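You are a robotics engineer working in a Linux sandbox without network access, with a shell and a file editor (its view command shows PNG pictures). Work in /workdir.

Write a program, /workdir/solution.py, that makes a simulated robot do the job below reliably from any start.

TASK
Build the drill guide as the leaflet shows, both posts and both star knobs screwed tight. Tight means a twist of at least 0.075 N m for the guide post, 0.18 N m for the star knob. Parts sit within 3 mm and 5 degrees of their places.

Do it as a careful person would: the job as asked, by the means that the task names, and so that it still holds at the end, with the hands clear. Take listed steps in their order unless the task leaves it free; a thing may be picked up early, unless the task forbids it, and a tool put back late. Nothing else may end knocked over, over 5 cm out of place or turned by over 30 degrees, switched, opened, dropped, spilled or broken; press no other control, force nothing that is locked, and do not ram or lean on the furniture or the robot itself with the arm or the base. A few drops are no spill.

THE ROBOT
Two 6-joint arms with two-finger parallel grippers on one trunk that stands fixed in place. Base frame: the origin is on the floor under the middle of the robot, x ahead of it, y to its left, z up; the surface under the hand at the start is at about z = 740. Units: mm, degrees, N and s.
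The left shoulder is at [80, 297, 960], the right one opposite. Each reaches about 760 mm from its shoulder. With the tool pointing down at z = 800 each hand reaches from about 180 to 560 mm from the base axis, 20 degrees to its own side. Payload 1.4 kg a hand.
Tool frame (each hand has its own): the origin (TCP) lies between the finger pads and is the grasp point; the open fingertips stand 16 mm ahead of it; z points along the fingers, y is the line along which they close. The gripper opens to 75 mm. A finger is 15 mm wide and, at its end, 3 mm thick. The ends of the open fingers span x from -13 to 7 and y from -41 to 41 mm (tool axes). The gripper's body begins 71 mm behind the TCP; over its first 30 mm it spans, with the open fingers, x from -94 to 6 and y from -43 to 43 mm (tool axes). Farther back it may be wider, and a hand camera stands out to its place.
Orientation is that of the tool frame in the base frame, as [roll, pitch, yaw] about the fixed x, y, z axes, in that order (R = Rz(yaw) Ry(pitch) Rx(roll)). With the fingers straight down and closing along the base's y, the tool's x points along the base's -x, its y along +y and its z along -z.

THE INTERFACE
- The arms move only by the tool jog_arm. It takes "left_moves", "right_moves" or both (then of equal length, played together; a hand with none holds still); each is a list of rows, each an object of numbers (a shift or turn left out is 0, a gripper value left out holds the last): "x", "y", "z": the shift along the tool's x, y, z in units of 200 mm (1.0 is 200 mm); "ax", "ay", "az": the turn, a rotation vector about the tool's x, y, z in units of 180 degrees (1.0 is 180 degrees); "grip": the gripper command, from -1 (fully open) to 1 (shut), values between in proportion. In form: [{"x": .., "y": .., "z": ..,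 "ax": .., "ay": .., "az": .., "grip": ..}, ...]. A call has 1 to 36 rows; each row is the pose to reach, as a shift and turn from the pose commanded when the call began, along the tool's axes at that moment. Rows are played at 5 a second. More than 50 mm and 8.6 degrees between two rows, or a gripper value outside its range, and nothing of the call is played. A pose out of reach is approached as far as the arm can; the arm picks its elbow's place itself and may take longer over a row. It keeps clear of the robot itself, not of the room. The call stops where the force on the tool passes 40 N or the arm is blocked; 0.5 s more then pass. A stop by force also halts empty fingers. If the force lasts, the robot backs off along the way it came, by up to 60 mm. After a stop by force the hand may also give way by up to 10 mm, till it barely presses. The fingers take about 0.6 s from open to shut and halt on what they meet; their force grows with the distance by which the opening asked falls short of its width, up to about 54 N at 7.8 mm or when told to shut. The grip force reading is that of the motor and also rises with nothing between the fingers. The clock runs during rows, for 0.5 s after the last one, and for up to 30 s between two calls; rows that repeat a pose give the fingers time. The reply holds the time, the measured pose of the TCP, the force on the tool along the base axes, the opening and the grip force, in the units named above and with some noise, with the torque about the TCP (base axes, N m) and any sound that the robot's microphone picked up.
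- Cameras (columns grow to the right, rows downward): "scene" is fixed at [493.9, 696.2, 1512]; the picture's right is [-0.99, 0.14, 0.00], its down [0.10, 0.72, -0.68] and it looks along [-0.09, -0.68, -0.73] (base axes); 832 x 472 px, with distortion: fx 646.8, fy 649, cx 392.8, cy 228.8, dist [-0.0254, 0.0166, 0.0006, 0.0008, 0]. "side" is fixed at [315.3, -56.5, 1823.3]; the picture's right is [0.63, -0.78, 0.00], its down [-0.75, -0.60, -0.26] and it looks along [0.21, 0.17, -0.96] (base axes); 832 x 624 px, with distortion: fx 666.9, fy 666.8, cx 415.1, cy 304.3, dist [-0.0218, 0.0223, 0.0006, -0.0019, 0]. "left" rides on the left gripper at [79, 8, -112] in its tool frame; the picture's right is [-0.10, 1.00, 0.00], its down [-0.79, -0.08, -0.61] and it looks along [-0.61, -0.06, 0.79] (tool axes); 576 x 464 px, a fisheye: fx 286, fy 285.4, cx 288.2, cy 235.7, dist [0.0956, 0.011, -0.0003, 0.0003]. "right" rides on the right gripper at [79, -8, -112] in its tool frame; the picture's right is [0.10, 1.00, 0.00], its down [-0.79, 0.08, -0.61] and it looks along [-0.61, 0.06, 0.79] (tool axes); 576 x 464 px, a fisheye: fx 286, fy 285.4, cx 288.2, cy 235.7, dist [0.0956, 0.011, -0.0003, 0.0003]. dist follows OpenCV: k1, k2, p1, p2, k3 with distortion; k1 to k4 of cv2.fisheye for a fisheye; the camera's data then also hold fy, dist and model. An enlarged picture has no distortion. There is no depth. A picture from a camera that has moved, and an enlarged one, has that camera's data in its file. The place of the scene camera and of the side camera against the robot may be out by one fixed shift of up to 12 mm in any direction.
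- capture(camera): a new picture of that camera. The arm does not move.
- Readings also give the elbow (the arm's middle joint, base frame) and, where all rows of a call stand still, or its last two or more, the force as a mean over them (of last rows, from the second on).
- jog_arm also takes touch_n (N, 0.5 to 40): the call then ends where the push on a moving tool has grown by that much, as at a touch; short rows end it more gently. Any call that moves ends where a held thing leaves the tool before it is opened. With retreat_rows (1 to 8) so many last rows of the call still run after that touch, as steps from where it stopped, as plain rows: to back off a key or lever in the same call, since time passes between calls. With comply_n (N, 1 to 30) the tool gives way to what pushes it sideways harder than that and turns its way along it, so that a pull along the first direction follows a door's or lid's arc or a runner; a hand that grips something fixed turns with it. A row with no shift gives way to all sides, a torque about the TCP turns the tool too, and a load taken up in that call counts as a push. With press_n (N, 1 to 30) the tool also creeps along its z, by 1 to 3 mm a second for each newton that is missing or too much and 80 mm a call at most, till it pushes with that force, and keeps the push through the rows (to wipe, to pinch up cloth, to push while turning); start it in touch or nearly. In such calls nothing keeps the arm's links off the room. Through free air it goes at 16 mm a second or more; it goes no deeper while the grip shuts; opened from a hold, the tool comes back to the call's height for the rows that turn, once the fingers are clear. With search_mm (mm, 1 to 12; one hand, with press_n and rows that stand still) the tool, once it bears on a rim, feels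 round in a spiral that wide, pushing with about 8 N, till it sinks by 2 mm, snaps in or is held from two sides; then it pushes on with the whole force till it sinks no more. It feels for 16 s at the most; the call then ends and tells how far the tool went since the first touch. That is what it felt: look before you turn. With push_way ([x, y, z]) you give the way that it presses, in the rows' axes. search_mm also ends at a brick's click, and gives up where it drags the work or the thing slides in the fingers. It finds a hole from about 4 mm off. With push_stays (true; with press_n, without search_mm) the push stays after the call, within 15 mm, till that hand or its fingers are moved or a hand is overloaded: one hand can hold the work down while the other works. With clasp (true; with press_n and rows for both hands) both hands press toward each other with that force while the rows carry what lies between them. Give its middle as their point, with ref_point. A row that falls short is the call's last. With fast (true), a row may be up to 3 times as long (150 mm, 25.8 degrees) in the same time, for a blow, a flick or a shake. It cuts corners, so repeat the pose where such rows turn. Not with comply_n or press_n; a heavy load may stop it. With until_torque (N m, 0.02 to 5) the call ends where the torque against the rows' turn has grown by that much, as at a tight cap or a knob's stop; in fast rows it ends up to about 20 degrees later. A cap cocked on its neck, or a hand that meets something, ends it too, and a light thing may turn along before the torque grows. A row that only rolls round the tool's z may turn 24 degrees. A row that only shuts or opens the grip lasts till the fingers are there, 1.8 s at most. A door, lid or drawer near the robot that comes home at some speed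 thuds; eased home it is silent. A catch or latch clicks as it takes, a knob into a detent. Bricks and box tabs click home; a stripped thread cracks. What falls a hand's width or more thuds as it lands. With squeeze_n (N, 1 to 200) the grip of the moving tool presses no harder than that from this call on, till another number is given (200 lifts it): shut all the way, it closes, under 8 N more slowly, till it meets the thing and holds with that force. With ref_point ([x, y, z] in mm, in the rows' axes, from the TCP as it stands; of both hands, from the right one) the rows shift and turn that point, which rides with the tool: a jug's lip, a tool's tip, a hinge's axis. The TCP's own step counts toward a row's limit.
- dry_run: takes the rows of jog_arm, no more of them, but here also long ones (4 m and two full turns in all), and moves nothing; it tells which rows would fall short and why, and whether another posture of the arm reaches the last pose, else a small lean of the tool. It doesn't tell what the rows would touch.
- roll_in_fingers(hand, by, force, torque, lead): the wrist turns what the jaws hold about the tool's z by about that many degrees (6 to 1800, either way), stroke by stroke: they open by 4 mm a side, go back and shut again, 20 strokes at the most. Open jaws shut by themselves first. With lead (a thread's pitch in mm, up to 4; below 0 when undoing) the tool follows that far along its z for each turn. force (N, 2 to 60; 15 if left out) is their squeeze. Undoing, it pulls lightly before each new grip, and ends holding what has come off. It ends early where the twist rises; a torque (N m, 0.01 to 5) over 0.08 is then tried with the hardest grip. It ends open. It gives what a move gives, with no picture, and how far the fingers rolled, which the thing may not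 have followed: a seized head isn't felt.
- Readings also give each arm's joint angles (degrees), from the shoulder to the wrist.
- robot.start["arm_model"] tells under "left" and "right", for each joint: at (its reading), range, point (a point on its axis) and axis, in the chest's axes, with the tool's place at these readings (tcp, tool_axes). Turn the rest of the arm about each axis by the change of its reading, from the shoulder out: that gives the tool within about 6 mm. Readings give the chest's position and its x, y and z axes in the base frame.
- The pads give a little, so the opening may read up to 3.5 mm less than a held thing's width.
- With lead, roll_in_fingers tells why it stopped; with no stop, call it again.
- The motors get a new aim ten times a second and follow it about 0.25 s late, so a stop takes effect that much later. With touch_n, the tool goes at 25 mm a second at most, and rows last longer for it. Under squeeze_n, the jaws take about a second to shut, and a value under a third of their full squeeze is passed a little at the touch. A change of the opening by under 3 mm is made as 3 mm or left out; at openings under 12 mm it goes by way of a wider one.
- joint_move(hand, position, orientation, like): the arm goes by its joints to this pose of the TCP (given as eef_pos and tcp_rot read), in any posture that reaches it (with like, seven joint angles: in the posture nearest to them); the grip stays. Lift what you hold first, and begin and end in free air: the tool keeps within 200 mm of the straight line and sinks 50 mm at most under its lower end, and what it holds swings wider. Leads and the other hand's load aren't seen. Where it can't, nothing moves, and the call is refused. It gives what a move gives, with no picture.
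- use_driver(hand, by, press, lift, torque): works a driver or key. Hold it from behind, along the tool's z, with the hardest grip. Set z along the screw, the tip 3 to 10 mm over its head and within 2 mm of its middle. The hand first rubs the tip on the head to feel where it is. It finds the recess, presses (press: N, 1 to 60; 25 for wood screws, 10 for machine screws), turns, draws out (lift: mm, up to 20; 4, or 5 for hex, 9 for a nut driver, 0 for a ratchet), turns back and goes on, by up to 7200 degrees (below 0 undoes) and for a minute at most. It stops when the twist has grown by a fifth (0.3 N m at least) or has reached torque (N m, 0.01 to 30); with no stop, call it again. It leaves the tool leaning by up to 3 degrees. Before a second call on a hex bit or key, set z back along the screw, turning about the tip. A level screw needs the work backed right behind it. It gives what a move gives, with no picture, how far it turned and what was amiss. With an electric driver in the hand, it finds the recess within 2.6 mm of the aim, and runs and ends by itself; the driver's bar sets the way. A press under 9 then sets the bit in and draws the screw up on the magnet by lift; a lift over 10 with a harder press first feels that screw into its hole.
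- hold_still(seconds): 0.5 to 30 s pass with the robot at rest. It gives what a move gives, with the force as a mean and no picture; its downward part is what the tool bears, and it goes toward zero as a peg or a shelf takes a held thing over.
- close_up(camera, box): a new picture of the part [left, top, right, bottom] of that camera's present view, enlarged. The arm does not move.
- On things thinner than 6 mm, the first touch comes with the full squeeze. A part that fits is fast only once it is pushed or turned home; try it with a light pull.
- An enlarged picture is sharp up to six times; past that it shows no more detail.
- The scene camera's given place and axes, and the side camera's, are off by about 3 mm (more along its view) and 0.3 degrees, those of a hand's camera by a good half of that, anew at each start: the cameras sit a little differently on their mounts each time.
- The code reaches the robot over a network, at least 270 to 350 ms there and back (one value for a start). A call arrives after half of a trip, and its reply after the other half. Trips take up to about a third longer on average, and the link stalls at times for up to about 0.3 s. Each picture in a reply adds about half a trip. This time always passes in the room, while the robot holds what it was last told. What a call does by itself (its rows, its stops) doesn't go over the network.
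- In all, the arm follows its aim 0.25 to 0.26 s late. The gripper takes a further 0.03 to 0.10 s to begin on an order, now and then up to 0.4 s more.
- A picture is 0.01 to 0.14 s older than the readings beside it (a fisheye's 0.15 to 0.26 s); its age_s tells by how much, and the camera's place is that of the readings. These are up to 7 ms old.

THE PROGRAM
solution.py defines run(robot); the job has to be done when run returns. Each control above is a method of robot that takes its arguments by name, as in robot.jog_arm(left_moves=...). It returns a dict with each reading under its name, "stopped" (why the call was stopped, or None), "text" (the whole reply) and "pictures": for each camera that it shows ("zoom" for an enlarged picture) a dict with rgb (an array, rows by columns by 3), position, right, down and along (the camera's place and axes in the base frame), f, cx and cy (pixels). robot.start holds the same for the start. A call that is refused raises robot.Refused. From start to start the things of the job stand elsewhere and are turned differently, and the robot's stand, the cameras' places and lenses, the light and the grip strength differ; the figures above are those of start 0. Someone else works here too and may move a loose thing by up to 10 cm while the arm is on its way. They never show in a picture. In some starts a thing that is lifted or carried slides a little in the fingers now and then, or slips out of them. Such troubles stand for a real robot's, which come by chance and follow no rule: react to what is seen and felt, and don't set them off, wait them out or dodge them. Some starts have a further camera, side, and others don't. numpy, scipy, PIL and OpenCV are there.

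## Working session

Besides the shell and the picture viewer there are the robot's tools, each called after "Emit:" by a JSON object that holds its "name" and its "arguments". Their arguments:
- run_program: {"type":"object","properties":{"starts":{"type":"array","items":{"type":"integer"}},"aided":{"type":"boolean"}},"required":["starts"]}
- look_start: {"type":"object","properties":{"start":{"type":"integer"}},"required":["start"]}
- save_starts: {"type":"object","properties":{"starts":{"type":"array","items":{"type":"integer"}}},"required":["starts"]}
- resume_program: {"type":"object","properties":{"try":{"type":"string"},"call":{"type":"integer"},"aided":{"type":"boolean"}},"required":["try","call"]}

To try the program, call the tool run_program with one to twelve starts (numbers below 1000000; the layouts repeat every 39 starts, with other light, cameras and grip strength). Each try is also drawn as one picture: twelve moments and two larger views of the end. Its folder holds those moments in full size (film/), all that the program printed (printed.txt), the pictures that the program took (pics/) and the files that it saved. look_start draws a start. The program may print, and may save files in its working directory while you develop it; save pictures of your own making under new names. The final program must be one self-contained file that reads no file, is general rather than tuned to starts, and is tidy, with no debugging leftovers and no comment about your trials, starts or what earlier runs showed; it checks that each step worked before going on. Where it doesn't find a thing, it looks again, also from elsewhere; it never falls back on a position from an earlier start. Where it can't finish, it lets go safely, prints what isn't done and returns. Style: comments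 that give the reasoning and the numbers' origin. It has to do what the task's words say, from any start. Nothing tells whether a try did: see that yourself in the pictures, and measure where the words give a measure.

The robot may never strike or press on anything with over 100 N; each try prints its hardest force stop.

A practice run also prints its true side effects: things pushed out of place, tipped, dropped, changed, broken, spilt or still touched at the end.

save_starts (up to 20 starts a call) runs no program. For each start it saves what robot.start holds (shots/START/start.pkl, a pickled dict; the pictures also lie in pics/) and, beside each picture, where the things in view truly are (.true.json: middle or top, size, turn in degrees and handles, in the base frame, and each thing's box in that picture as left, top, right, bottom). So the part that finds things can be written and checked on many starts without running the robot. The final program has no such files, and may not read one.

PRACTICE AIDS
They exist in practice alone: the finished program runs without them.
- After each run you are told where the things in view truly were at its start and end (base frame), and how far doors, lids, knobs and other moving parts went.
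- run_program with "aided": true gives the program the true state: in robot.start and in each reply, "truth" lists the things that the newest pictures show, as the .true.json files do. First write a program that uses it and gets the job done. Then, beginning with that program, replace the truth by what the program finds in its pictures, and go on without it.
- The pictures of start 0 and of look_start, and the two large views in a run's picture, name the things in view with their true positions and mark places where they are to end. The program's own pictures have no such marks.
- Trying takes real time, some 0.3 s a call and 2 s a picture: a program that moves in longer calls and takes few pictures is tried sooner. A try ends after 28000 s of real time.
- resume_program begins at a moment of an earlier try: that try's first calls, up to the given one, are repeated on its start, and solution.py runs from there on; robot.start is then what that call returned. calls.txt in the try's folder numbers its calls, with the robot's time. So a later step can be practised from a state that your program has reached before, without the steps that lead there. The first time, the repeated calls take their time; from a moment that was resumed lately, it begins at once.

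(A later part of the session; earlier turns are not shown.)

```bash
cd /workdir; cat src/b_vision.py
```

```text
# ---------------------------------------------------------------------------------------------
# Pictures
# ---------------------------------------------------------------------------------------------

class Lens:
    """Turns points in a camera's frame into pixels and back."""

    def __init__(self, picture):
        self.height, self.width = picture["rgb"].shape[:2]
        self.f = np.array([picture["f"], picture.get("fy", picture["f"])])
        self.centre = np.array([picture["cx"], picture["cy"]])
        self.fisheye = picture.get("model") == "fisheye"
        self.k = picture.get("dist")

    def stretch(self, angle):
        return np.polyval(np.r_[self.k[::-1], 1], angle * angle)

    def project(self, points):
        if self.fisheye:
            out = np.hypot(points[:, 0], points[:, 1]) + 1e-9
            angle = np.arctan2(out, points[:, 2])
            flat = points[:, :2] * (angle * self.stretch(angle) / out)[:, None]
        else:
            flat = points[:, :2] / np.maximum(points[:, 2:], 1e-3)
        return flat * self.f + self.centre

    def rays(self, pixels):
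        flat = (np.array(pixels, float) - self.centre) / self.f
        if not self.fisheye:
            return unit(np.c_[flat, np.ones(len(flat))])
        angle = out = norm(flat) + 1e-9
        for _ in range(12):
            angle = out / self.stretch(angle)
        return np.c_[flat * (np.sin(angle) / out)[:, None], np.cos(angle)]

    def within(self, pixels, border=4):
        return ((pixels > border) & (pixels < [self.width - border, self.height - border])).all(1)


def camera_pose(picture):
    u, _, v = np.linalg.svd(np.array([picture["right"], picture["down"], picture["along"]]).T)
    return pose(u @ v, picture["position"])


class View(Lens):
    """A picture from a hand's camera, prepared for finding edges and colours in it."""

    WAYS = 12   # edge directions told apart
    # The parts' tints, as log(red / green) and log(blue / green) less those of the table. Taken
    # against the table, they depend little on the light and the camera's colour cast.
    TINTS = {"teal": (-0.64, 0.29), "red": (0.69, 0.14), "orange": (0.36, -0.35), "yellow": (0.0, -0.58)}

    def __init__(self, picture, arm):
        super().__init__(picture)
        self.arm = arm
        self.rgb = picture["rgb"]
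        self.image = cv2.GaussianBlur(self.rgb.astype(np.float32), (0, 0), 0.7)
        # The logarithm gives an edge in the gripper's shadow the same strength as one in light.
        self.log = np.log(cv2.GaussianBlur(self.image, (0, 0), 1.0) + 12)
        self.slopes = [cv2.Sobel(self.log, -1, *order) / 8 for order in ((1, 0), (0, 1))]
        self.maps = {}
        self.tint = self.log[..., [0, 2]] - self.log[..., [1]]

    def reduced(self, factor):
        """The same view with fewer pixels."""
        rgb = cv2.resize(self.rgb, None, fx=factor, fy=factor, interpolation=cv2.INTER_AREA)
        (f, fy), (cx, cy) = self.f * factor, (self.centre + 0.5) * factor - 0.5
        model = "fisheye" if self.fisheye else None
        return View({"rgb": rgb, "f": f, "fy": fy, "cx": cx, "cy": cy, "dist": self.k, "model": model}, self.arm)

    def on_level(self, pixels, z):
        """Where the rays of these pixels reach that height; far away if they never do."""
        camera = self.arm.camera.pose
        rays = self.rays(pixels) @ camera[:3, :3].T
        return camera[:3, 3] + rays * ((z - camera[2, 3]) / np.minimum(rays[:, 2], -0.01))[:, None]

    def pixels_of(self, points):
        return self.project(apply(inv(self.arm.camera.pose), points))

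    def painted(self, colour):
        """Which pixels have that colour. Black plastic and steel both show as small dark grey spots."""
        tint = self.tint - self.arm.table_tint
        if colour not in self.TINTS:
            size = int(55 * self.f[0] / (self.arm.camera.pose[2, 3] - TABLE))     # 55 mm on the table
            darker = cv2.morphologyEx(self.log.mean(2), cv2.MORPH_BLACKHAT, np.ones((size, size), np.uint8))
            return (darker > 0.35) & (tint[..., 1] > 0) & (np.abs(tint[..., 0]) < 0.25)
        tints = np.array(list(self.TINTS.values()))
        along = tint @ unit(tints).T
        i = list(self.TINTS).index(colour)
        return (along.argmax(2) == i) & (along[..., i] > 0.5 * norm(tints[i]))

    def edge_map(self, way):
        """From 0 to 1: how clearly an edge with this normal passes each pixel."""
        if way not in self.maps:
            c, s = np.cos(way * np.pi / self.WAYS), np.sin(way * np.pi / self.WAYS)
            gx, gy = self.slopes
            across, along = gx * c + gy * s, gy * c - gx * s
            clear = (np.sqrt(np.einsum("ijk,ijk->ij", across, across))
                     - np.sqrt(np.einsum("ijk,ijk->ij", along, along))).clip(0).astype(np.float32)
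            self.maps[way] = cv2.GaussianBlur(clear / (clear + 0.04), (0, 0), 1.5)
        return self.maps[way]

    def match(self, pixels, normals, reach):
        """The mean edge strength under an outline, for every shift of it up to reach pixels."""
        total = np.zeros((2 * reach + 1, 2 * reach + 1), np.float32)
        ways = np.round(np.arctan2(normals[:, 1], normals[:, 0]) / np.pi * self.WAYS).astype(int)
        for (x, y), way in zip(np.round(pixels).astype(int) - reach, ways % self.WAYS):
            patch = self.edge_map(way)[max(y, 0):max(y + 2 * reach + 1, 0),
                                       max(x, 0):max(x + 2 * reach + 1, 0)]
            top, left = max(-y, 0), max(-x, 0)
            total[top:top + patch.shape[0], left:left + patch.shape[1]] += patch
        return total / len(pixels)

    def nearest_edges(self, pixels, normals, reach):
        """For each point, the offset along its normal to the likeliest edge, and its clarity."""
        steps = np.arange(-reach - 2, reach + 3)
        sideways = normals[:, ::-1] * [-1, 1]
        profiles = []
        for aside in (-1.5, 0, 1.5):
            grid = (pixels + aside * sideways)[:, None] + steps[:, None] * normals[:, None]
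            profiles.append(cv2.remap(self.image, grid.astype(np.float32), None, cv2.INTER_LINEAR,
                                      borderMode=cv2.BORDER_REPLICATE))
        mean = sum(profiles) / 3
        slope = norm(mean[:, 2:] - mean[:, :-2]) / 2
        before, here, after = slope[:, :-2], slope[:, 1:-1], slope[:, 2:]
        curve = np.minimum(before - 2 * here + after, -1e-6)
        offset = steps[2:-2] + np.clip(0.5 * (before - after) / curve, -0.5, 0.5)
        # An edge that crosses the profile at a slant belongs to something else.
        slant = norm(profiles[2] - profiles[0])[:, 2:-2] / 3
        strength = (here - slant).clip(0) * (here >= before) * (here > after)
        strength /= strength + 1.0 + 0.01 * norm(mean[:, 2:-2])
        best = (np.sqrt(here) * strength * np.exp(-0.5 * (offset / (0.6 * reach)) ** 2)).argmax(1)
        rows = np.arange(len(pixels))
        return offset[rows, best], strength[rows, best]


# ---------------------------------------------------------------------------------------------
# What the robot believes: one Kalman filter over the arms' errors and the places of all things
# ---------------------------------------------------------------------------------------------

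class Belief:
    """The covariance of all estimates. Each owner keeps its own mean and takes corrections."""

    def __init__(self):
        self.cov = np.zeros((0, 0))
        self.rows = {}

    def reset(self, owner, sigma):
        """Gives the owner's estimate these errors, unrelated to any other. Sigma is a vector, or
        a matrix with one independent error in each column."""
        if owner not in self.rows:
            self.rows[owner] = slice(len(self.cov), len(self.cov) + len(sigma))
            self.cov = np.pad(self.cov, (0, len(sigma)))
        rows = self.rows[owner]
        self.cov[rows] = self.cov[:, rows] = 0
        self.loosen(owner, sigma)

    @contextlib.contextmanager
    def trial(self):
        """Whatever is learnt or added within this is forgotten again."""
        saved = self.cov.copy(), dict(self.rows), [dict(vars(owner)) for owner in self.rows]
        yield
        self.cov, self.rows, states = saved
        for owner, state in zip(self.rows, states):
            vars(owner).update(state)

    def forget(self, owner):
        gone = self.rows.pop(owner)
        self.cov = np.delete(np.delete(self.cov, gone, 0), gone, 1)
        size = gone.stop - gone.start
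        for other, rows in self.rows.items():
            if rows.start > gone.start:
                self.rows[other] = slice(rows.start - size, rows.stop - size)

    def loosen(self, owner, sigma):
        rows = self.rows[owner]
        sigma = np.diag(sigma) if np.ndim(sigma) == 1 else sigma
        self.cov[rows, rows] += sigma @ sigma.T

    def correct(self, change):
        for owner, rows in self.rows.items():
            if change[rows].any():
                owner.correct(change[rows])


class Frame:
    """An uncertain pose that rides on a parent: an arm, another frame, or the room (None)."""

    def __init__(self, belief, parent, local, sigma):
        self.belief = belief
        self.put(parent, local, sigma)

    def put(self, parent, local, sigma):
        self.parent, self.local = parent, local
        self.belief.reset(self, sigma)

    def correct(self, change):
        self.local = self.local @ step(change)

    @property
    def pose(self):
        return self.local if self.parent is None else self.parent.pose @ self.local

    def hand_over(self, parent):
        """From now on it rides on this parent; what is known of its place stays the same."""
        local = self.pose if parent is None else inv(parent.pose) @ self.pose
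        change = np.eye(len(self.belief.cov))
        change[self.belief.rows[self]] = self.sway()
        if parent is not None:
            change[self.belief.rows[self]] -= adjoint(inv(local)) @ parent.sway()
        self.belief.cov = change @ self.belief.cov @ change.T
        self.parent, self.local = parent, local

    def sway(self):
        """How the frame moves, in its own axes, with each of the filter's unknowns."""
        if self.parent is None:
            J = np.zeros((6, len(self.belief.cov)))
        else:
            J = adjoint(inv(self.local)) @ self.parent.sway()
        J[:, self.belief.rows[self]] += np.eye(6)
        return J


def spread(across, up, tilt, yaw):
    """The six errors of a frame, from mm and degrees."""
    return np.array([across, across, up, tilt * DEG, tilt * DEG, yaw * DEG])


class Thing(Frame):
    def __init__(self, belief, kind, parent, local, sigma):
        super().__init__(belief, parent, local, sigma)
        self.kind = kind
        self.support = 0.0      # the share of its edges that the last look found
        self.missed = False     # it should have shown well in the last look, and did not
        self.fitted = False     # it is built into the guide

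    @property
    def shape(self):
        return SHAPES[self.kind]

    @property
    def middle(self):
        return apply(self.pose, self.shape.bounds[0])

    @property
    def root(self):
        """The thing itself, or what it stands in."""
        return self.parent.root if isinstance(self.parent, Thing) else self

    def loosen(self, sigma):
        """Adds errors that are meant in the room's axes, about the thing's middle."""
        self.belief.loosen(self, adjoint(inv(self.pose) @ shift(*self.middle)) * sigma)

    def doubt(self, mm):
        """It may have gone about that far: over the table, or in the plane of the fingers' pads."""
        root = self.root
        if root.parent is None:
            root.loosen(spread(mm, 0, 0, 0.6 * mm * (root.shape.period > 0 or lean(root.pose) > 10)))
        else:
            sigma = np.r_[mm, 0.15, mm, np.array([0.3, 1.7 * mm, 0.6]) * DEG]
            self.belief.loosen(root, adjoint(inv(root.local) @ shift(*TIP)) * sigma)


class Kinematics:
    """The arm's six joints, from the model that the robot gives."""

    JOINTS = [0, 1, 3, 4, 5, 6]     # the third of the seven readings belongs to no joint
    LEAST_BEND = 15 * DEG           # with a straighter elbow the arm can't be steered

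    def __init__(self, model, chest):
        def column(name):
            return np.array(model[name], float)[self.JOINTS]

        self.axes = unit(column("axis")) @ chest[:3, :3].T
        self.points = apply(chest, column("point"))
        self.rest, self.limits = column("at") * DEG, column("range") * DEG
        u, _, v = np.linalg.svd(np.array(model["tool_axes"]).T)
        self.tool = chest @ pose(u @ v, model["tcp"])
        self.shoulder = self.points[0]
        # The last two axes meet in a point that lies in the plane of the arm.
        self.wrist = self.points[5] + self.axes[5] * ((self.points[4] - self.points[5]) @ self.axes[5])

    def forward(self, q):
        """The tool's pose, and each joint's axis and a point on it."""
        R, p = np.eye(3), np.zeros(3)
        axes, points = np.empty((6, 3)), np.empty((6, 3))
        for i in range(6):
            axes[i], points[i] = R @ self.axes[i], R @ self.points[i] + p
            R = R @ rot(self.axes[i] * (q[i] - self.rest[i]))
            p = points[i] - R @ self.points[i]
        return pose(R, p) @ self.tool, axes, points

    @staticmethod
    def jacobian(T, axes, points):
        return np.r_[np.cross(axes, T[:3, 3] - points).T, axes.T]

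    def bend(self, q):
        """How far the elbow is from straight."""
        upper, fore = self.points[2] - self.points[1], self.points[3] - self.points[2]
        return q[2] - self.rest[2] + angle_about(self.axes[1], upper, fore)

    def swing_for(self, goal):
        """The first joint's turn from its rest for a pose of the tool."""
        wrist = apply(goal @ inv(self.tool), self.wrist)
        return angle_about(self.axes[0], self.wrist - self.shoulder, wrist - self.shoulder)

    def solve(self, goal):
        """The joint angles for a pose of the tool, elbow up; None if it is too far. The limits are
        not looked at."""
        def turned(axis, angle, point):
            return shift(*point) @ pose(rot(axis * angle)) @ shift(*-point)

        axes, points, wrist = self.axes, self.points, self.wrist
        motion, swing = goal @ inv(self.tool), self.swing_for(goal)
        motion = turned(axes[0], -swing, points[0]) @ motion
        last = motion[:3, :3] @ axes[5]
        pitch = angle_about(axes[1], axes[5], last)
        hand = rot(axes[1] * pitch)
        yaw = angle_about(hand @ axes[4], hand @ axes[5], last)
        roll = angle_about(last, rot(hand @ axes[4] * yaw) @ hand @ axes[1], motion[:3, :3] @ axes[1])
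        upper, fore = points[2] - points[1], points[3] - points[2]
        span = apply(motion, wrist) + hand @ (points[3] - wrist) - points[1]
        bend = (span @ span - upper @ upper - fore @ fore) / (2 * norm(upper) * norm(fore))
        if abs(bend) > np.cos(self.LEAST_BEND):
            return None
        elbow = np.arccos(bend) - angle_about(axes[1], upper, fore)
        lift = angle_about(axes[1], upper + rot(axes[1] * elbow) @ fore, span)
        q = self.rest + [swing, lift, elbow, pitch - lift - elbow, yaw, roll]
        middle = self.limits.mean(1)
        return middle + (q - middle + np.pi) % (2 * np.pi) - np.pi


class Limb(Kinematics):
    """Where an arm's tool truly is. The readings come from the motors, and the tool lies some
    degrees from them. The difference is made up of these errors, which the filter learns."""

    ERRORS = np.r_[
        np.array([1.0, 1.5, 1.5, 2.5, 2.5, 2.5]) * DEG,     # the joints' zeros
        np.full(6, 0.25) * DEG,                             # what changes from posture to posture
        np.full(6, 0.6) * DEG,                              # per radian of each joint
        np.full(4, 0.3) * DEG,                              # sag per 100 mm of the load's lever
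        5, 5, 5, 0.3 * DEG, 0.3 * DEG, 0.3 * DEG,           # the arm's foot
        2, 2, 4, 0.3 * DEG, 0.3 * DEG, 0.3 * DEG]           # the tool on its flange
    LOCAL = slice(6, 12)
    # No weight holds the first joint to one side of its gear, so the arm stays behind by this much
    # whichever way the motor turns. Pictures show it as 2.7 mm from side to side, 500 mm out.
    BACKLASH = 0.155 * DEG
    kind = "arm"

    def __init__(self, belief, side, start):
        chest = pose(np.array(start["chest axes"]).T, start["chest position"])
        super().__init__(start["arm_model"][side], chest)
        self.belief, self.side = belief, side
        self.errors = np.zeros(len(self.ERRORS))
        belief.reset(self, self.ERRORS)
        self.q = self.swing = None
        self.behind = 0.0       # where the arm stands in the backlash
        self.take(start)
        self.lens = Lens(start["pictures"][side])
        self.mount = inv(self.read) @ camera_pose(start["pictures"][side])
        # The given place of the camera is off by about 1.5 mm, more along its view, and 0.2 degrees.
        self.camera = Frame(belief, self, self.mount, spread(1.2, 2.8, 0.2, 0.2))
        self.table_tint = None

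    def take(self, reply):
        """Takes in the readings of a reply."""
        turn = Rotation.from_euler("xyz", reply[self.side + "_tcp_rot"], degrees=True)
        self.read = pose(turn.as_matrix(), reply[self.side + "_eef_pos"])
        self.gap = reply[self.side + "_finger_gap"]
        self.force = np.array(reply.get(self.side + "_mean force", reply[self.side + "_wrist_force"]))
        q = np.array(reply[self.side + "_joint angles"])[self.JOINTS] * DEG
        swing = self.swing_for(self.read)
        if self.q is not None:
            self.behind = np.clip(self.behind + self.swing - swing, -self.BACKLASH, self.BACKLASH)
            # What was learnt about this posture alone fades over some 60 degrees of a joint.
            keep = np.ones(len(self.errors))
            keep[self.LOCAL] = np.exp(-np.abs(q - self.q) / (60 * DEG))
            rows = self.belief.rows[self]
            self.errors *= keep
            self.belief.cov[rows] *= keep[:, None]
            self.belief.cov[:, rows] *= keep
            self.belief.loosen(self, self.ERRORS * np.sqrt(1 - keep ** 2))
        self.q, self.swing = q, swing
        self.effect = self.effects(q)

    def jolt(self, swung):
        """A move that swung the first joint that far may have left the joints elsewhere in their play."""
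        sigma = np.zeros(len(self.ERRORS))
        sigma[self.LOCAL] = 0.025 * DEG
        sigma[self.LOCAL.start] = np.clip(0.3 * abs(swung), 0.045 * DEG, 0.1 * DEG)
        self.belief.loosen(self, sigma)

    def effects(self, q):
        """How each error moves the tool in this posture, in the tool's axes."""
        T, axes, points = self.forward(q)
        back = np.kron(np.eye(2), T[:3, :3].T)
        joints = back @ self.jacobian(T, axes, points)
        masses = np.array([points[2], points[3], (points[3] + T[:3, 3]) / 2])
        beyond = np.array([masses.mean(0), masses[1:].mean(0), masses[2], masses[2]])
        levers = -np.cross(axes[1:5], UP) * (beyond - points[1:5]) / 100
        usual = np.array([30, 30, 85, 50, 90, 0]) * DEG
        return np.c_[joints, joints, joints * (q - usual), joints[:, 1:5] * levers.sum(1),
                     adjoint(inv(T) @ shift(*self.shoulder)), np.eye(6)]

    def correct(self, change):
        self.errors = self.errors + change

    @property
    def pose(self):
        return self.read @ step(self.effect @ self.errors + self.effect[:, 0] * self.behind)

    def sway(self):
        J = np.zeros((6, len(self.belief.cov)))
        J[:, self.belief.rows[self]] = self.effect
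        return J


def hidden(points, eye, solids, grow=0.6):
    """Which of the points the solids, a list of (shape, pose), hide from the eye."""
    result = np.zeros(len(points), bool)
    if len(points):
        middle = points.mean(0)
        size, way = norm(points - middle).max(), unit(eye - middle)
        for shape, where in solids:
            off = apply(where, shape.bounds[0]) - middle
            if norm(off - way * np.clip(off @ way, 0, norm(eye - middle))) < size + shape.bounds[2]:
                back = inv(where)
                result |= shape.hides(apply(back, points), apply(back, eye), grow)
    return result


class Fit:
    """Matches one thing's edges in one view, and corrects the filter by what it finds."""

    def __init__(self, view, thing, blockers):
        self.view, self.thing = view, thing
        self.belief, self.camera = thing.belief, view.arm.camera
        self.blockers = blockers    # gives the shapes, with their poses, that may hide the thing
        self.limit = 110            # pixels; it is sought no farther than this from its believed place
        scale = view.f[0] / norm(apply(thing.pose, thing.shape.bounds[0]) - self.camera.pose[:3, 3])
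        if scale > 1.2 * thing.shape.finest:
            self.view = view.reduced(thing.shape.finest / scale)
            self.limit *= thing.shape.finest / scale

    def outline(self, shape=None, offset=np.eye(4), spacing=3.0):
        """The pixels, normals and trust of the visible edges, and how each pixel moves with the thing."""
        world = self.thing.pose
        T = inv(self.camera.pose) @ world
        self.scale = self.view.f[0] / norm(apply(T, self.thing.shape.bounds[0]))
        eye = self.camera.pose[:3, 3]
        points, ways, trust = (shape or self.thing.shape).edges(
            apply(inv(world @ offset), eye), max(spacing / self.scale, 0.7))
        points, ways = apply(offset, points), ways @ offset[:3, :3].T
        seen = apply(T, points)[:, 2] > 20
        seen &= ~hidden(apply(world, points), eye, self.blockers())
        points, ways, trust = points[seen], ways[seen], trust[seen]
        pixels = self.view.project(apply(T, points))
        slopes = np.stack([(self.view.project(apply(T, points + 0.01 * axis)) - pixels) / 0.01
                           for axis in np.eye(3)], 2)
        along = unit(np.einsum("nij,nj->ni", slopes, ways))
        motion = np.concatenate([slopes, np.cross(points[:, None], slopes)], 2)
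        if isinstance(self.thing.parent, Limb):
            trust = np.maximum(trust, (trust < 0.1) * 0.7)      # in the air it has no shadow
        return pixels, along[:, ::-1] * [1, -1], trust, motion

    def sway(self):
        """How the thing moves against the camera with each of the filter's unknowns."""
        return self.thing.sway() - adjoint(inv(self.thing.pose) @ self.camera.pose) @ self.camera.sway()

    def solve(self, J, offsets, weights, robust):
        """One step of the iterated filter, from offsets that the pixels show along the rows of J."""
        H = self.sway()
        cross = self.belief.cov @ H.T
        prior = H @ cross
        offsets = offsets + J @ H @ self.change
        fitted = H @ self.change
        for _ in range(4):
            misses = offsets - J @ fitted
            w = weights / (1 + (misses / robust) ** 2) ** 2
            A = J.T @ (J * w[:, None])
            gain = np.linalg.inv(np.eye(6) + A @ prior)
            pull = gain @ J.T @ (w * offsets)
            fitted = prior @ pull
        self.belief.correct(cross @ pull - self.change)
        self.change, self.surprise = cross @ pull, np.sqrt(max(pull @ prior @ pull, 0))
        self.gained = cross @ gain @ A @ cross.T
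        return offsets - J @ fitted

    def place(self, limit):
        """Slides the outline over the picture as far as the filter is unsure; False if out of sight."""
        pixels, normals, trust, motion = self.outline(spacing=5)
        if self.view.within(pixels).sum() < 10:
            return False
        H = self.sway()
        G = motion.mean(0) @ H
        unsure = G @ self.belief.cov @ G.T + 4 * np.eye(2)
        reach = int(min(3.5 * np.sqrt(np.linalg.eigvalsh(unsure)[1]), limit))
        grid = np.stack(np.meshgrid(*[np.arange(-reach, reach + 1)] * 2), 2) + G @ self.change
        likely = np.exp(-0.012 * np.einsum("ijk,kl,ijl->ij", grid, np.linalg.inv(unsure), grid))
        best = None
        yaw_error = np.sqrt(H[5] @ self.belief.cov @ H[5]) / DEG
        period = self.thing.shape.period
        turns = [0]
        if period and yaw_error > 4 and not self.change.any():
            most = min(2 * yaw_error, period / 2)
            turns = np.arange(-most, most, 10 if period == 60 else 5)
        for turn in turns:
            if turn:
                pixels, normals, _, _ = self.outline(offset=spun(turn), spacing=5)
            elif len(turns) > 1:
                pixels, normals, _, _ = self.outline(spacing=5)
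            if len(pixels):
                score = self.view.match(pixels, normals, reach) * likely
                if best is None or score.max() > best[0]:
                    row, column = np.unravel_index(score.argmax(), score.shape)
                    best = score.max(), turn, np.array([column, row]) - reach
        _, turn, slide = best
        if turn:
            self.thing.local = self.thing.local @ spun(turn)
            self.turned += turn
        motion = self.outline(spacing=5)[3]
        self.solve(motion.mean(0), slide, np.full(2, 1.0), np.inf)
        return True

    def run(self):
        """Finds the thing near its believed pose and sets support: the share of its edges seen."""
        self.change = np.zeros(len(self.belief.cov))
        self.turned, self.support, self.count, self.surprise = 0, 0.0, 0, 0.0
        if not self.place(self.limit) or not self.place(12):
            return self
        for reach in (7, 5, 4, 3, 3, 2, 2):
            pixels, normals, trust, motion = self.outline()
            inside = self.view.within(pixels)
            if inside.sum() < 12:
                self.support = 0.0
                return self
            normals, trust = normals[inside], trust[inside]
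            offsets, clarity = self.view.nearest_edges(pixels[inside], normals, reach)
            # Neighbouring points err alike, so all of them count as 30 at the most.
            error = np.hypot(0.3, 0.12 * self.scale) * max(1, reach / 4)
            weights = trust * clarity * min(0.4, 30 / trust.sum()) / error ** 2
            near = max(0.35 * reach, 0.3 * self.scale)
            misses = self.solve(np.einsum("ni,nij->nj", normals, motion[inside]), offsets, weights, near)
            self.support = (trust * clarity / (1 + (misses / (1.5 * near)) ** 4)).sum() / trust.sum()
            self.count = trust.sum()
        return self

    def colour_share(self):
        """The share of the pixels inside the thing's outline that have its colour."""
        shape, world, camera = self.thing.shape, self.thing.pose, self.camera.pose
        if shape.colour not in View.TINTS:
            return 1.0
        outline = self.view.pixels_of(apply(world, shape.skin))
        low, high = outline.min(0).clip(1), outline.max(0).clip(1, [self.view.width - 2, self.view.height - 2])
        pixels = np.stack(np.meshgrid(*np.linspace(low, high, 25).T), 2).reshape(-1, 2).round()
        pixels = pixels[self.view.within(pixels, 0)]
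        eye, rays = camera[:3, 3], self.view.rays(pixels) @ camera[:3, :3].T
        far = norm(apply(world, shape.bounds[0]) - eye)
        inside = hidden(eye + rays * (far + shape.bounds[2]), eye, [(shape, world)], -0.5)
        inside &= ~hidden(eye + rays * far, eye, self.blockers())
        columns, rows = pixels[inside].astype(int).T
        return self.view.painted(shape.colour)[rows, columns].mean() if len(rows) > 10 else 1.0

    def keep(self):
        cov = self.belief.cov - self.gained
        self.belief.cov = (cov + cov.T) / 2

    def undo(self):
        self.belief.correct(-self.change)
        self.thing.local = self.thing.local @ spun(-self.turned)
```

```bash
cd /workdir; cat src/c_motion.py; cat src/d_finding.py
```

```text
# ---------------------------------------------------------------------------------------------
# Moving and looking
# ---------------------------------------------------------------------------------------------

class Failed(Exception):
    """A step that could not be done, or did not work."""


class Blocked(Failed):
    """A hand has no way to a pose; it has not moved."""


class Lost(Failed):
    """A thing is not where it was."""

    def __init__(self, thing, how="is no longer where it was"):
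        super().__init__("the %s %s" % (thing.kind, how))
        self.kind, self.near = thing.kind, thing.middle


class Arm(Limb):
    """An arm with its hand: what it can reach, the room it takes up, and what it holds."""

    def __init__(self, belief, side, start):
        super().__init__(belief, side, start)
        self.aim = self.read        # the reading that the present command is expected to give
        self.held = None
        self.source = None          # the pose that the held part was taken from

    def as_read(self, T, exact=False):
        """What the readings show when the tool is truly at T. If exact, the motor also goes through
        its backlash; with nothing to correct it rests in the middle, where its jitter does no harm."""
        q = self.solve(T)
        effect = self.effect if q is None else self.effects(q)
        read = T @ inv(step(effect @ self.errors))
        turn = self.swing_for(read) - self.swing - self.behind
        if exact and abs(turn) > 0.03 * DEG:
            read = read @ step(effect[:, 0] * np.sign(turn) * self.BACKLASH)
        return read

    def posture(self, T, spare=4):
        """Joint angles for the true pose T with that many degrees to spare at each limit, or None."""
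        q = self.solve(self.as_read(T))
        if q is None or (np.abs(q - self.limits.mean(1)) > np.ptp(self.limits, axis=1) / 2 - spare * DEG).any():
            return None
        return q if self.bend(q) > self.LEAST_BEND + 2 * spare * DEG else None

    def pose_at(self, q):
        return self.forward(q)[0] @ step(self.effects(q) @ self.errors)

    def solids(self, q=None, gap=None):
        """The shapes of fingers, gripper, camera, wrist and forearm, each with its pose."""
        T, q = (self.pose, self.q) if q is None else (self.pose_at(q), q)
        gap = self.gap if gap is None else gap
        _, axes, points = self.forward(q)
        roll = q[5] * (self.axes[5] @ self.tool[:3, 2]) / DEG
        along = unit(points[3] - points[2])
        return [(SHAPES["finger+"], T @ shift(y=gap / 2)), (SHAPES["finger-"], T @ shift(y=-gap / 2)),
                (SHAPES["gripper"], T), (SHAPES["camera"], T),
                (SHAPES["wrist"], T @ shift(x=-44) @ spun(-roll) @ shift(x=44)),
                (SHAPES["forearm"], pose(np.c_[axes[2], cross(along, axes[2]), along], points[2]))]


class Cell:
    """The robot, and the things that it knows of."""

    def __init__(self, robot):
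        self.robot = robot
        self.belief = Belief()
        self.arms = [Arm(self.belief, side, robot.start) for side in ("left", "right")]
        self.things = []
        self.random = np.random.default_rng(0)

    def other(self, arm):
        return self.arms[arm is self.arms[0]]

    def call(self, name, **arguments):
        try:
            reply = getattr(self.robot, name)(**arguments)
        except self.robot.Refused as refusal:
            raise Failed("%s was refused: %s" % (name, refusal)) from refusal
        if "left_eef_pos" in reply:
            for arm in self.arms:
                arm.take(reply)
        return reply

    def of_kind(self, kind):
        return [thing for thing in self.things if thing.kind == kind]

    def family(self, thing):
        """The thing, what it stands in, and all else that stands in that."""
        return [t for t in self.things if t.root is thing.root]

    def forget(self, thing):
        self.things = [t for t in self.things if t is not thing]
        self.belief.forget(thing)

    # Moving ----------------------------------------------------------------------------------

    def jog(self, arm, aims, gap=None, pace=1.0, rest=1, free=True, **options):
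        """Plays a path of poses, as they are read. Returns why it was stopped, or None."""
        grip = {} if gap is None else {"grip": float(np.clip(1 - gap / 37.5, -1, 1))}
        aims = list(aims)
        while aims:
            # A call has 36 rows at the most, and a rotation vector tells of less than half a turn.
            path = [arm.aim]
            while aims and len(path) + rest <= 36 and norm(difference(arm.aim, path[-1])[3:]) < 168 * DEG:
                change = difference(path[-1], aims[0])
                n = int(max(norm(change[:3]) / 46, norm(change[3:]) / (8.4 * DEG)) / pace) + 1
                path.append(moved(path[-1], change / n) if n > 1 else aims.pop(0))
            rows = []
            for aim in path[1:] + path[-1:] * (0 if aims else rest):
                change = inv(arm.aim) @ aim
                numbers = np.r_[change[:3, 3] / 200, rotvec(change) / np.pi].tolist()
                rows.append(dict(zip(("x", "y", "z", "ax", "ay", "az"), numbers), **grip))
            swing = arm.swing
            reply = self.call("jog_arm", **{arm.side + "_moves": rows}, **options)
            arm.jolt(arm.swing - swing)
            arm.aim = path[-1]
            if reply["stopped"] or "press_n" in options:
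                arm.aim = arm.read
            if arm.held and (arm.gap < 3 or "left the tool" in (reply["stopped"] or "")):
                part, arm.held = arm.held, None
                lost = Lost(part, "slipped out of the fingers")
                self.forget(part)
                raise lost
            if reply["stopped"]:
                return reply["stopped"]
        if free:
            # Part of a miss is the joints' friction, which stays; part is chance, which doesn't.
            miss = difference(arm.aim, arm.read)
            arm.aim = moved(arm.aim, miss * (0.6 if norm(miss[:3]) < 2.5 else 1))
        return None

    def move(self, arm, T, **options):
        """A straight move to the true pose T."""
        if self.jog(arm, [arm.as_read(T, exact=True)], **options):
            raise Failed("the %s hand met something" % arm.side)

    def settle(self, arm, T, within=0.7, point=(0, 0, 0), tries=6, **options):
        """Goes to T and corrects until that point of the tool is so near its place sideways, and
        twice that in height: each move ends about 0.7 mm off, by chance."""
        for _ in range(tries):
            miss = apply(arm.pose, point) - apply(T, point)
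            if norm(miss[:2]) < within and abs(miss[2]) < 2 * within and norm(difference(T, arm.pose)[3:]) < within * DEG:
                break
            self.move(arm, T, **options)

    def set_gap(self, arm, gap, **options):
        self.jog(arm, [arm.aim], gap, free=False, **options)

    def room(self, arm, q, gap=None, enough=40.0, close=(), alone=False, without=None):
        """How far the arm, in posture q, and what it holds keep from the things, the table and,
        unless alone, the other arm. If things are named as close, the fingers and what they hold
        may touch these and the table. One thing may be left out altogether."""
        solids = arm.solids(q, gap)
        front, body = solids[:2], solids[2:]
        if arm.held:
            front.append((arm.held.shape, body[0][1] @ arm.held.local))
        # The other arm is given 20 mm more, since the robot's own guard stops short of it.
        least = clearance(front + body, [] if alone else self.other(arm).solids(), enough + 20) - 20
        for shape, T in body if close else front + body:
            least = min(least, (shape.skin @ T[2, :3]).min() + T[2, 3] - TABLE)
        things = [thing for thing in self.things if thing not in (arm.held, without)]
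        least = clearance(body, [(thing.shape, thing.pose) for thing in things], least)
        return clearance(front, [(thing.shape, thing.pose) for thing in things if thing not in close], least)

    def route(self, arm, nodes, gap, margin):
        """The shortest chain of the postures from the first to the second that keeps the margin from
        everything, each with the length of its leg; None if there is none."""
        rooms = np.array([self.room(arm, q, gap) for q in nodes])
        nodes = np.array([q for i, q in enumerate(nodes) if i < 2 or rooms[i] > min(margin, *rooms[:2])])
        places = np.array([arm.forward(q)[0][:3, 3] for q in nodes])
        # A turn of the wrist sweeps the camera, some 150 mm from the fingers.
        lengths = norm(places[:, None] - places) + 150 * norm(nodes[:, None, 3:] - nodes[:, 3:]) + 1

        @functools.cache
        def is_free(i, j):
            done = 0.0
            while done < lengths[i, j]:
                q = nodes[i] + (nodes[j] - nodes[i]) * done / lengths[i, j]
                # Near both ends there may be no more room than the ends themselves have.
                need = min(margin, *(rooms[:2] - 2 + 0.1 * norm(places[:2] - arm.forward(q)[0][:3, 3])))
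                spare = self.room(arm, q, gap, margin + 35) - need
                if spare < 0:
                    return False
                done += spare + 6
            return True

        costs = lengths + 40
        for _ in range(250):
            before = dijkstra(costs, indices=0, return_predecessors=True)[1]
            if before[1] < 0:
                break
            chain = [1]
            while chain[0]:
                chain.insert(0, before[chain[0]])
            legs = list(zip(chain, chain[1:]))
            blocked = next((leg for leg in legs if not is_free(*leg)), None)
            if blocked is None:
                return [(nodes[j], lengths[i, j]) for i, j in legs]
            costs[blocked] = costs[blocked[::-1]] = 0
        return None

    def travel(self, arm, goal, gap=None, persist=True):
        """Goes to the true pose goal by a way that keeps clear of everything. It tries points over
        and behind both ends first and, if it is to persist, random postures near them after that."""
        end = arm.posture(goal, 2)
        if end is None or self.room(arm, end, gap) < 0:
            raise Blocked("the %s hand can't get there" % arm.side)
        ends, vias = [arm.q, end], []
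        for T, rise, back in itertools.product((arm.pose, goal), (0, 40, 90, 150, 220), (0, 60, 150)):
            home = unit((arm.shoulder - T[:3, 3]) * [1, 1, 0])
            vias.append(arm.posture(shift(*(rise * UP + back * home)) @ T) if rise or back else None)
        for azimuth, far in itertools.product(np.array([-50, -20, 10, 40]) * np.sign(arm.shoulder[1]), (300, 450)):
            point = apply(spun(azimuth), [far, 0, 0]) + [*arm.shoulder[:2], 1060]
            vias.append(arm.posture(tool_pose(point, azimuth, 25)))
        for margin in (18, 14, 10, 7) if persist else (18,):
            chain = self.route(arm, ends + [q for q in vias if q is not None], max(gap or 0, arm.gap), margin)
            if chain:
                break
            vias += [arm.posture(arm.pose_at(q + self.random.normal(0, size * DEG, 6)))
                     for q in ends for size in (4, 8, 16, 25) * 4]
        else:
            raise Blocked("no free way for the %s hand" % arm.side)
        aims, start = [], arm.q
        for q, length in chain:
            aims += [arm.forward(between)[0] for between in np.linspace(start, q, int(length / 45) + 2)[1:]]
            start = q
        self.note("travel", arm.side, len(chain), len(aims), goal[:3, 3], margin)  # DBG
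        stopped = self.jog(arm, aims, gap)
        if stopped:
            raise Failed("the %s hand was stopped on its way: %s" % (arm.side, stopped))

    # Looking ---------------------------------------------------------------------------------

    def blockers(self, arm, thing):
        """What may hide the thing from this arm's camera."""
        return (arm.solids()[:3] + self.other(arm).solids()
                + [(other.shape, other.pose) for other in self.things if other is not thing])

    def picture(self, arm, points=None, border=12.0):
        """A view from the hand's camera; enlarged round the points, if they fill only a part of it."""
        # A picture is a little older than the readings, and the arm may still be settling.
        self.belief.loosen(arm, np.r_[np.zeros(len(arm.ERRORS) - 6), spread(0.15, 0.15, 0.03, 0.03)])
        box = None
        if points is not None:
            points = apply(inv(arm.camera.pose), points)
            pixels = arm.lens.project(points)
            size = np.array([arm.lens.width, arm.lens.height])
            low, high = pixels.min(0).clip(0, size), pixels.max(0).clip(0, size)
            # Enlargements are sharp up to six times, which is a box of 96 pixels.
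            side = int(max(96, (high - low).max() + 2 * border * arm.lens.f[0] / norm(points).min()))
            if side < 380:
                corner = np.clip((low + high - side) / 2, 0, size - side).astype(int)
                box = np.r_[corner, corner + side].tolist()
        if box:
            picture = self.call("close_up", camera=arm.side, box=box)["pictures"]["zoom"]
        else:
            picture = self.call("capture", camera=arm.side)["pictures"][arm.side]
        return View(picture, arm)

    def fit(self, view, things, least=0.4, doubts=()):
        """Corrects the places of the things by a view; returns those that were found in it. What is
        not where it was believed is sought again as if it had gone as far as each of the doubts."""
        found = []
        for thing in things:
            for doubt in (0, *doubts):
                before = self.belief.cov.copy()
                if doubt:
                    thing.doubt(doubt)
                fit = Fit(view, thing, functools.partial(self.blockers, view.arm, thing)).run()
                share = fit.count and fit.colour_share()  # DBG
                good = (fit.support > least + 0.1 * bool(doubt) and fit.surprise < 7 and fit.count > 14
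                        and fit.colour_share() > 0.4)
                fit.count and self.note("  fit", view.arm.side, thing.kind, "sup %.2f n %d sur %.1f col %.2f" % (fit.support, fit.count, fit.surprise, share), ("DOUBT%d" % doubt if doubt else "") + str(good).replace("True", "ok" if doubt else "True"))  # DBG
                thing.support, thing.missed = fit.support, not good and fit.count > 100
                if good:
                    fit.keep()
                    found.append(thing)
                    break
                fit.undo()
                self.belief.cov = before
                # If something else of the same piece has been found, the piece has not moved.
                if fit.count < 40 or any(t.root is thing.root for t in found):
                    break
        self.draw(view, things, found)  # DBG
        return found

    def look(self, arm, things, around=None, border=12.0, doubts=()):
        """Looks at the things, or at these points of them, and returns those that were found."""
        if around is None:
            around = np.vstack([apply(thing.pose, thing.shape.skin) for thing in things])
        return self.fit(self.picture(arm, around, border), things, doubts=doubts)

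    def calibrate(self, arm):
        """Finds the camera's true place on the hand from the outline of the open fingers."""
        fingers = [Thing(self.belief, kind, arm, shift(y=side * arm.gap / 2), spread(0.25, 0.25, 0.2, 0.2))
                   for kind, side in (("finger+", 1), ("finger-", -1))]
        view = self.picture(arm, np.vstack([apply(f.pose, [(0, 0, 16), (0, 10, -15), (0, -10, -15)])
                                            for f in fingers]), 5)
        for finger in fingers:
            fit = Fit(view, finger, list).run()
            if fit.support > 0.4:
                fit.keep()
            else:
                fit.undo()
            self.note("  finger", fit.support, fit.surprise, difference(arm.mount, arm.camera.local) * [1, 1, 1, 57, 57, 57])  # DBG


# ---------------------------------------------------------------------------------------------
# Finding the things on the table
# ---------------------------------------------------------------------------------------------

COUNTS = {"base": 1, "carriage": 1, "yoke": 1, "insert": 1, "seat": 2, "knob": 2, "spring": 2,
          "rack": 1, "bush": 1, "post": 2}
RACK_SLOTS = (("post", 0, 6), ("post", -65, 6), ("bush", 60, 14))   # x along the rack, and z
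REST_HEIGHT = 14.0      # of the carriage's lowest point, as it lies on its rest
# The tilts at which a part may come to lie after a fall: leaning on something, on its side, upside
# down. Springs and the yoke are the same either way up.
FALLEN = {"base": [], "carriage": [90], "yoke": [], "insert": [25, 90, 155, 180], "seat": [25, 90, 155, 180],
          "knob": [55, 90, 180], "spring": [90], "bush": [80, 180], "post": [90]}
REACH = 750.0           # beyond this from both shoulders nothing can be picked up

# Poses to look from: x, y (to the hand's own side), azimuth and tilt. The camera sees from about
# the tilt to 40 degrees beyond it, so the first two cover the table's near and far half.
LOOKOUTS = ((360, 215, 0, 8), (450, 200, 0, 26), (400, 60, -20, 15), (400, 400, 0, 15),
            (290, 250, 0, 0), (480, 60, -25, 30), (480, 380, 20, 30))
LOOKOUT_HEIGHT = 1030.0     # 85 mm over the finished guide


class Finder(Cell):
    def in_reach(self, points):
        far = np.min([norm((points - arm.shoulder)[..., :2]) for arm in self.arms], 0)
        return (far < REACH) & (points[..., 0] > 120)

    def loose(self, kind):
        """The things of that kind that are neither built in nor held."""
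        return [t for t in self.of_kind(kind) if not t.fitted and t.parent not in self.arms]

    def unexplained(self, view, points, seen):
        """Which of the points show neither the robot nor a thing just seen, nor what stands in that."""
        arm, eye = view.arm, view.arm.camera.pose[:3, 3]
        known = [(t.shape, t.pose) for t in self.things if t in seen or t.parent in seen + self.arms]
        return ~(hidden(points, eye, arm.solids()[:3], 3) | hidden(points, eye, known, 4)
                 | hidden(points, eye, self.other(arm).solids(), 25))

    def blob_guesses(self, view, mask, kinds, seen, fallen):
        """Takes the largest unexplained patch that has the size of one of these kinds out of the
        mask, and returns each kind that it might be, with its pose."""
        mask[rows, columns] = self.unexplained(view, view.on_level(np.c_[columns, rows], TABLE), seen)
        count, labels = cv2.connectedComponents(cv2.morphologyEx(np.uint8(mask), cv2.MORPH_CLOSE, np.ones((3, 3))))
        sizes = np.bincount(labels.ravel())
        for label in sorted((i for i in range(1, count) if sizes[i] > 20), key=lambda i: -sizes[i]):
            blob, guesses = np.argwhere(labels == label)[:, ::-1], []
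            for kind in kinds:
                shape, postures = SHAPES[kind], [(0, 0)]
                if kind == fallen:
                    postures += [(0, 3)] + [(turn, tilt) for tilt in FALLEN[kind]
                                            for turn in range(0, 360, 30 if tilt < 180 else 360)]
                for turn, tilt in postures:
                    raised = shift(z=REST_HEIGHT * (kind == "carriage" and not tilt))
                    level = apply(raised @ shape.resting(UP, 0, tilt), shape.coloured)[:, 2].mean()
                    spots = view.on_level(blob, level)[:, :2]
                    longest = np.linalg.eigh(np.cov(spots.T))[1][:, 1]
                    T = raised @ shape.resting(spots.mean(0), heading(longest) + turn, tilt)
                    area = ConvexHull(view.pixels_of(apply(T, shape.coloured))).volume
                    if self.in_reach(T[:3, 3]) and 0.2 < len(blob) / area < 1.7:
                        guesses.append((kind, T))
            if guesses:
                mask[labels == label] = False
                return guesses
        return []

    def rack_guesses(self, view, seen):
        """The rack is of the table's own colour, so it is sought by its outline: the picture is laid
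        flat at the heights of its top and its foot, and a rectangle is slid over both."""
        cell, half = 3.0, 36
        length, width, height = 2 * SHAPES["rack"].bounds[1]
        grid = np.stack(np.meshgrid(np.arange(200, 860, cell), np.arange(-600, 600, cell), TABLE), 3)[:, :, 0]
        slopes = []
        for z in (height, 0):
            points = grid.reshape(-1, 3) + z * UP
            pixels = view.pixels_of(points)
            usable = view.within(pixels, 8)
            usable[usable] = self.unexplained(view, points[usable], seen)
            flat = cv2.remap(view.log.mean(2), np.float32(pixels).reshape(len(grid), -1, 2), None, cv2.INTER_LINEAR)
            slopes.append([cv2.Sobel(flat, -1, *order) / 8 * usable.reshape(flat.shape) for order in ((1, 0), (0, 1))])
        scores = np.zeros((45, *grid.shape[:2]))
        for i, (turn, sides) in itertools.product(range(45), ((0, (length, width)), (90, (width, length)))):
            T, lines = spun(4 * i + turn), np.zeros((2 * half + 1,) * 2, np.float32)
            for side in (-1, 1):
                ends = apply(T, np.c_[np.array([(-1, side), (1, side)]) * sides / 2, [0, 0]])
                cv2.line(lines, *np.round(ends[:, :2] / cell + half).astype(int).tolist(), 1.0)
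            lines *= sides[0] / (length + width) / lines.sum()
            for weight, (gx, gy) in zip((1, 0.5), slopes):
                clear = (np.abs(gx * T[0, 1] + gy * T[1, 1]) - np.abs(gx * T[0, 0] + gy * T[1, 0])).clip(0)
                scores[i] += weight * cv2.filter2D(np.float32(clear / (clear + 0.03)), -1, lines)
        best = scores.max(0) * self.in_reach(grid)
        for _ in range(3):
            at = np.unravel_index(best.argmax(), best.shape)
            self.note("  rack guess", grid[at], 4 * scores.argmax(0)[at], best[at])  # DBG
            if best[at] > 0.25:
                yield [("rack", shift(*grid[at]) @ spun(4 * scores.argmax(0)[at] + turn)) for turn in (0, 180)]
            best[norm(grid - grid[at]) < 15] = 0

    def enter(self, kind, T, seen):
        """Lists a thing at a rough pose: as a known one that has moved, if it is near that or if all
        of its kind are known already, and else as a new one. Returns it and what stands in it."""
        sigma = spread(100, 0.1, 0.05, {"rack": 3, "knob": 15}.get(kind, 8) * bool(SHAPES[kind].period))
        if lean(T) > 1:     # it has fallen, and may lie on something
            sigma = spread(100, 4, 6, 3 if kind == "post" else 10)
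        far, thing = min(((norm(t.pose[:3, 3] - T[:3, 3]), t) for t in self.loose(kind) if t not in seen),
                         key=lambda pair: pair[0], default=(np.inf, None))
        if thing and (far < 25 or len(self.of_kind(kind)) == COUNTS[kind]):
            flipped = kind == "base" and thing.pose[:3, 0] @ T[:3, 0] < 0
            thing.put(None, T @ spun(180 * flipped), np.zeros(6))
        else:
            thing = Thing(self.belief, kind, None, T, np.zeros(6))
            self.things = self.things + [thing] + [
                Thing(self.belief, part, thing, shift(x, 0, z), spread(0.7, 0.3, 1.5 * (part == "post"), 0))
                for part, x, z in RACK_SLOTS if kind == "rack"]
        thing.loosen(sigma)
        return [thing] + [t for t in self.things if t.parent is thing]

    def identify(self, arm, guesses, seen):
        """Tries the guesses in one enlarged picture. Enters the best and returns it, if it matches."""
        points = [apply(T, SHAPES[kind].skin) for kind, T in guesses]
        points += [apply(T, [(-65, 0, POST_LENGTH)]) for kind, T in guesses if kind == "rack"]
        view = self.picture(arm, np.vstack(points), 15)
        best, things = (0.42, None), self.things
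        for kind, T in guesses:
            with self.belief.trial():
                group = self.enter(kind, T, seen)
                found = self.fit(view, group if kind == "rack" else group[:1], 0.3)
                support = sum(t.support for t in found) / (len(group) if kind == "rack" else 1)
                support -= 0.05 * (lean(T) > 1)     # with more freedom it always fits a little better
                self.note("  try", kind, T[:2, 3], "%.0f %.2f" % (lean(T), support))  # DBG
                if group[0] in found and support > best[0]:
                    best = support, (kind, T)
            self.things = things
        if best[1] is None:
            return []
        kind, T = best[1]
        group = self.enter(kind, T, seen)
        self.fit(view, group, 0.3)
        [self.tell(t) for t in group]  # DBG
        if kind == "carriage" and lean(T) < 1:
            for rest in self.of_kind("rest"):
                self.forget(rest)
            self.things = self.things + [
                Thing(self.belief, "rest", None, shift(z=-REST_HEIGHT) @ group[0].pose, np.zeros(6))]
        return group

    def scan(self, arm, fallen=None):
        """Looks over the table: checks the known things, enters new and moved ones, returns all seen.
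        One kind may be named that is also sought lying."""
        view = self.picture(arm)
        if arm.table_tint is None:
            # From a lookout, the middle of the picture's upper half is nearly all table.
            arm.table_tint = np.median(view.tint[60:200, 160:420], (0, 1))
        standing = [t for t in self.things if t.kind != "rest" and t.parent not in self.arms]
        seen = self.fit(view, sorted(standing, key=lambda t: (t.kind != "base", t.parent is not None)))

        def seek(*kinds):
            mask = view.painted(SHAPES[kinds[0]].colour)
            for _ in range(6):
                wanted = [kind for kind in kinds if len(self.of_kind(kind)) < COUNTS[kind]
                          or any(t not in seen for t in self.loose(kind))]
                guesses = wanted and self.blob_guesses(view, mask, wanted, seen, fallen)
                if not guesses:
                    break
                seen.extend(self.identify(arm, guesses, seen))

        # The base comes first: its outline also tells how the camera truly stands to the table.
        seek("base", "carriage")
        for kind in ("yoke", "insert", "seat"):
            seek(kind)
        seen += self.of_kind("rest")
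        if all(rack.missed and len(self.family(rack)) > 1 for rack in self.of_kind("rack")):
            for guesses in self.rack_guesses(view, seen):
                seen += self.identify(arm, guesses, seen)
                if any(t.kind == "rack" for t in seen):
                    break
        seek("knob", "spring", *{fallen} & {"bush", "post"})
        return seen

    def lookouts(self):
        """The arms and poses to look over the table from."""
        for x, y, azimuth, tilt in LOOKOUTS:
            for arm in self.arms[::-1]:
                side = np.sign(arm.shoulder[1])
                yield arm, tool_pose((x, y * side, LOOKOUT_HEIGHT), azimuth * side, tilt)

    def park(self, arm):
        """Takes the hand out of the other's way, high up at its own side."""
        side = np.sign(arm.shoulder[1])
        T = tool_pose((330, 400 * side, LOOKOUT_HEIGHT), 20 * side, 10)
        if norm(arm.pose[:3, 3] - T[:3, 3]) > 30:
            self.travel(arm, T)

    def go_looking(self, arm, T):
        """Goes to a lookout; False if there is no room."""
        q = arm.posture(T, 0)
        if q is None or self.room(arm, q, alone=True) < 25:
            return False
        with contextlib.suppress(Blocked):
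            if self.room(arm, q) < 30:
                self.park(self.other(arm))
            self.travel(arm, T, None if arm.held else 75)
            return True
        return False

    def survey(self):
        """Finds all things, from as many lookouts as it takes."""
        for i, (arm, T) in enumerate(self.lookouts()):
            if i >= 4 and all(len(self.of_kind(kind)) == count for kind, count in COUNTS.items()):
                break
            if self.go_looking(arm, T):
                if arm.table_tint is None:
                    self.calibrate(arm)
                self.scan(arm)

    def search(self, kind, near):
        """Looks for all loose things of that kind from one lookout after another, the nearest first."""
        def distance(lookout):
            return norm(apply(lookout[1], (-100, 0, 260))[:2] - near[:2])

        seen = []
        for arm, T in sorted(self.lookouts(), key=distance):
            if self.go_looking(arm, T):
                seen += self.scan(arm, kind)
            if len(self.of_kind(kind)) == COUNTS[kind] and all(t in seen for t in self.loose(kind)):
                return
        if not any(t in seen for t in self.loose(kind)):
            raise Failed("the %s is nowhere to be seen" % kind)
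        for thing in self.loose(kind):
            if thing not in seen:
                self.forget(thing)
```

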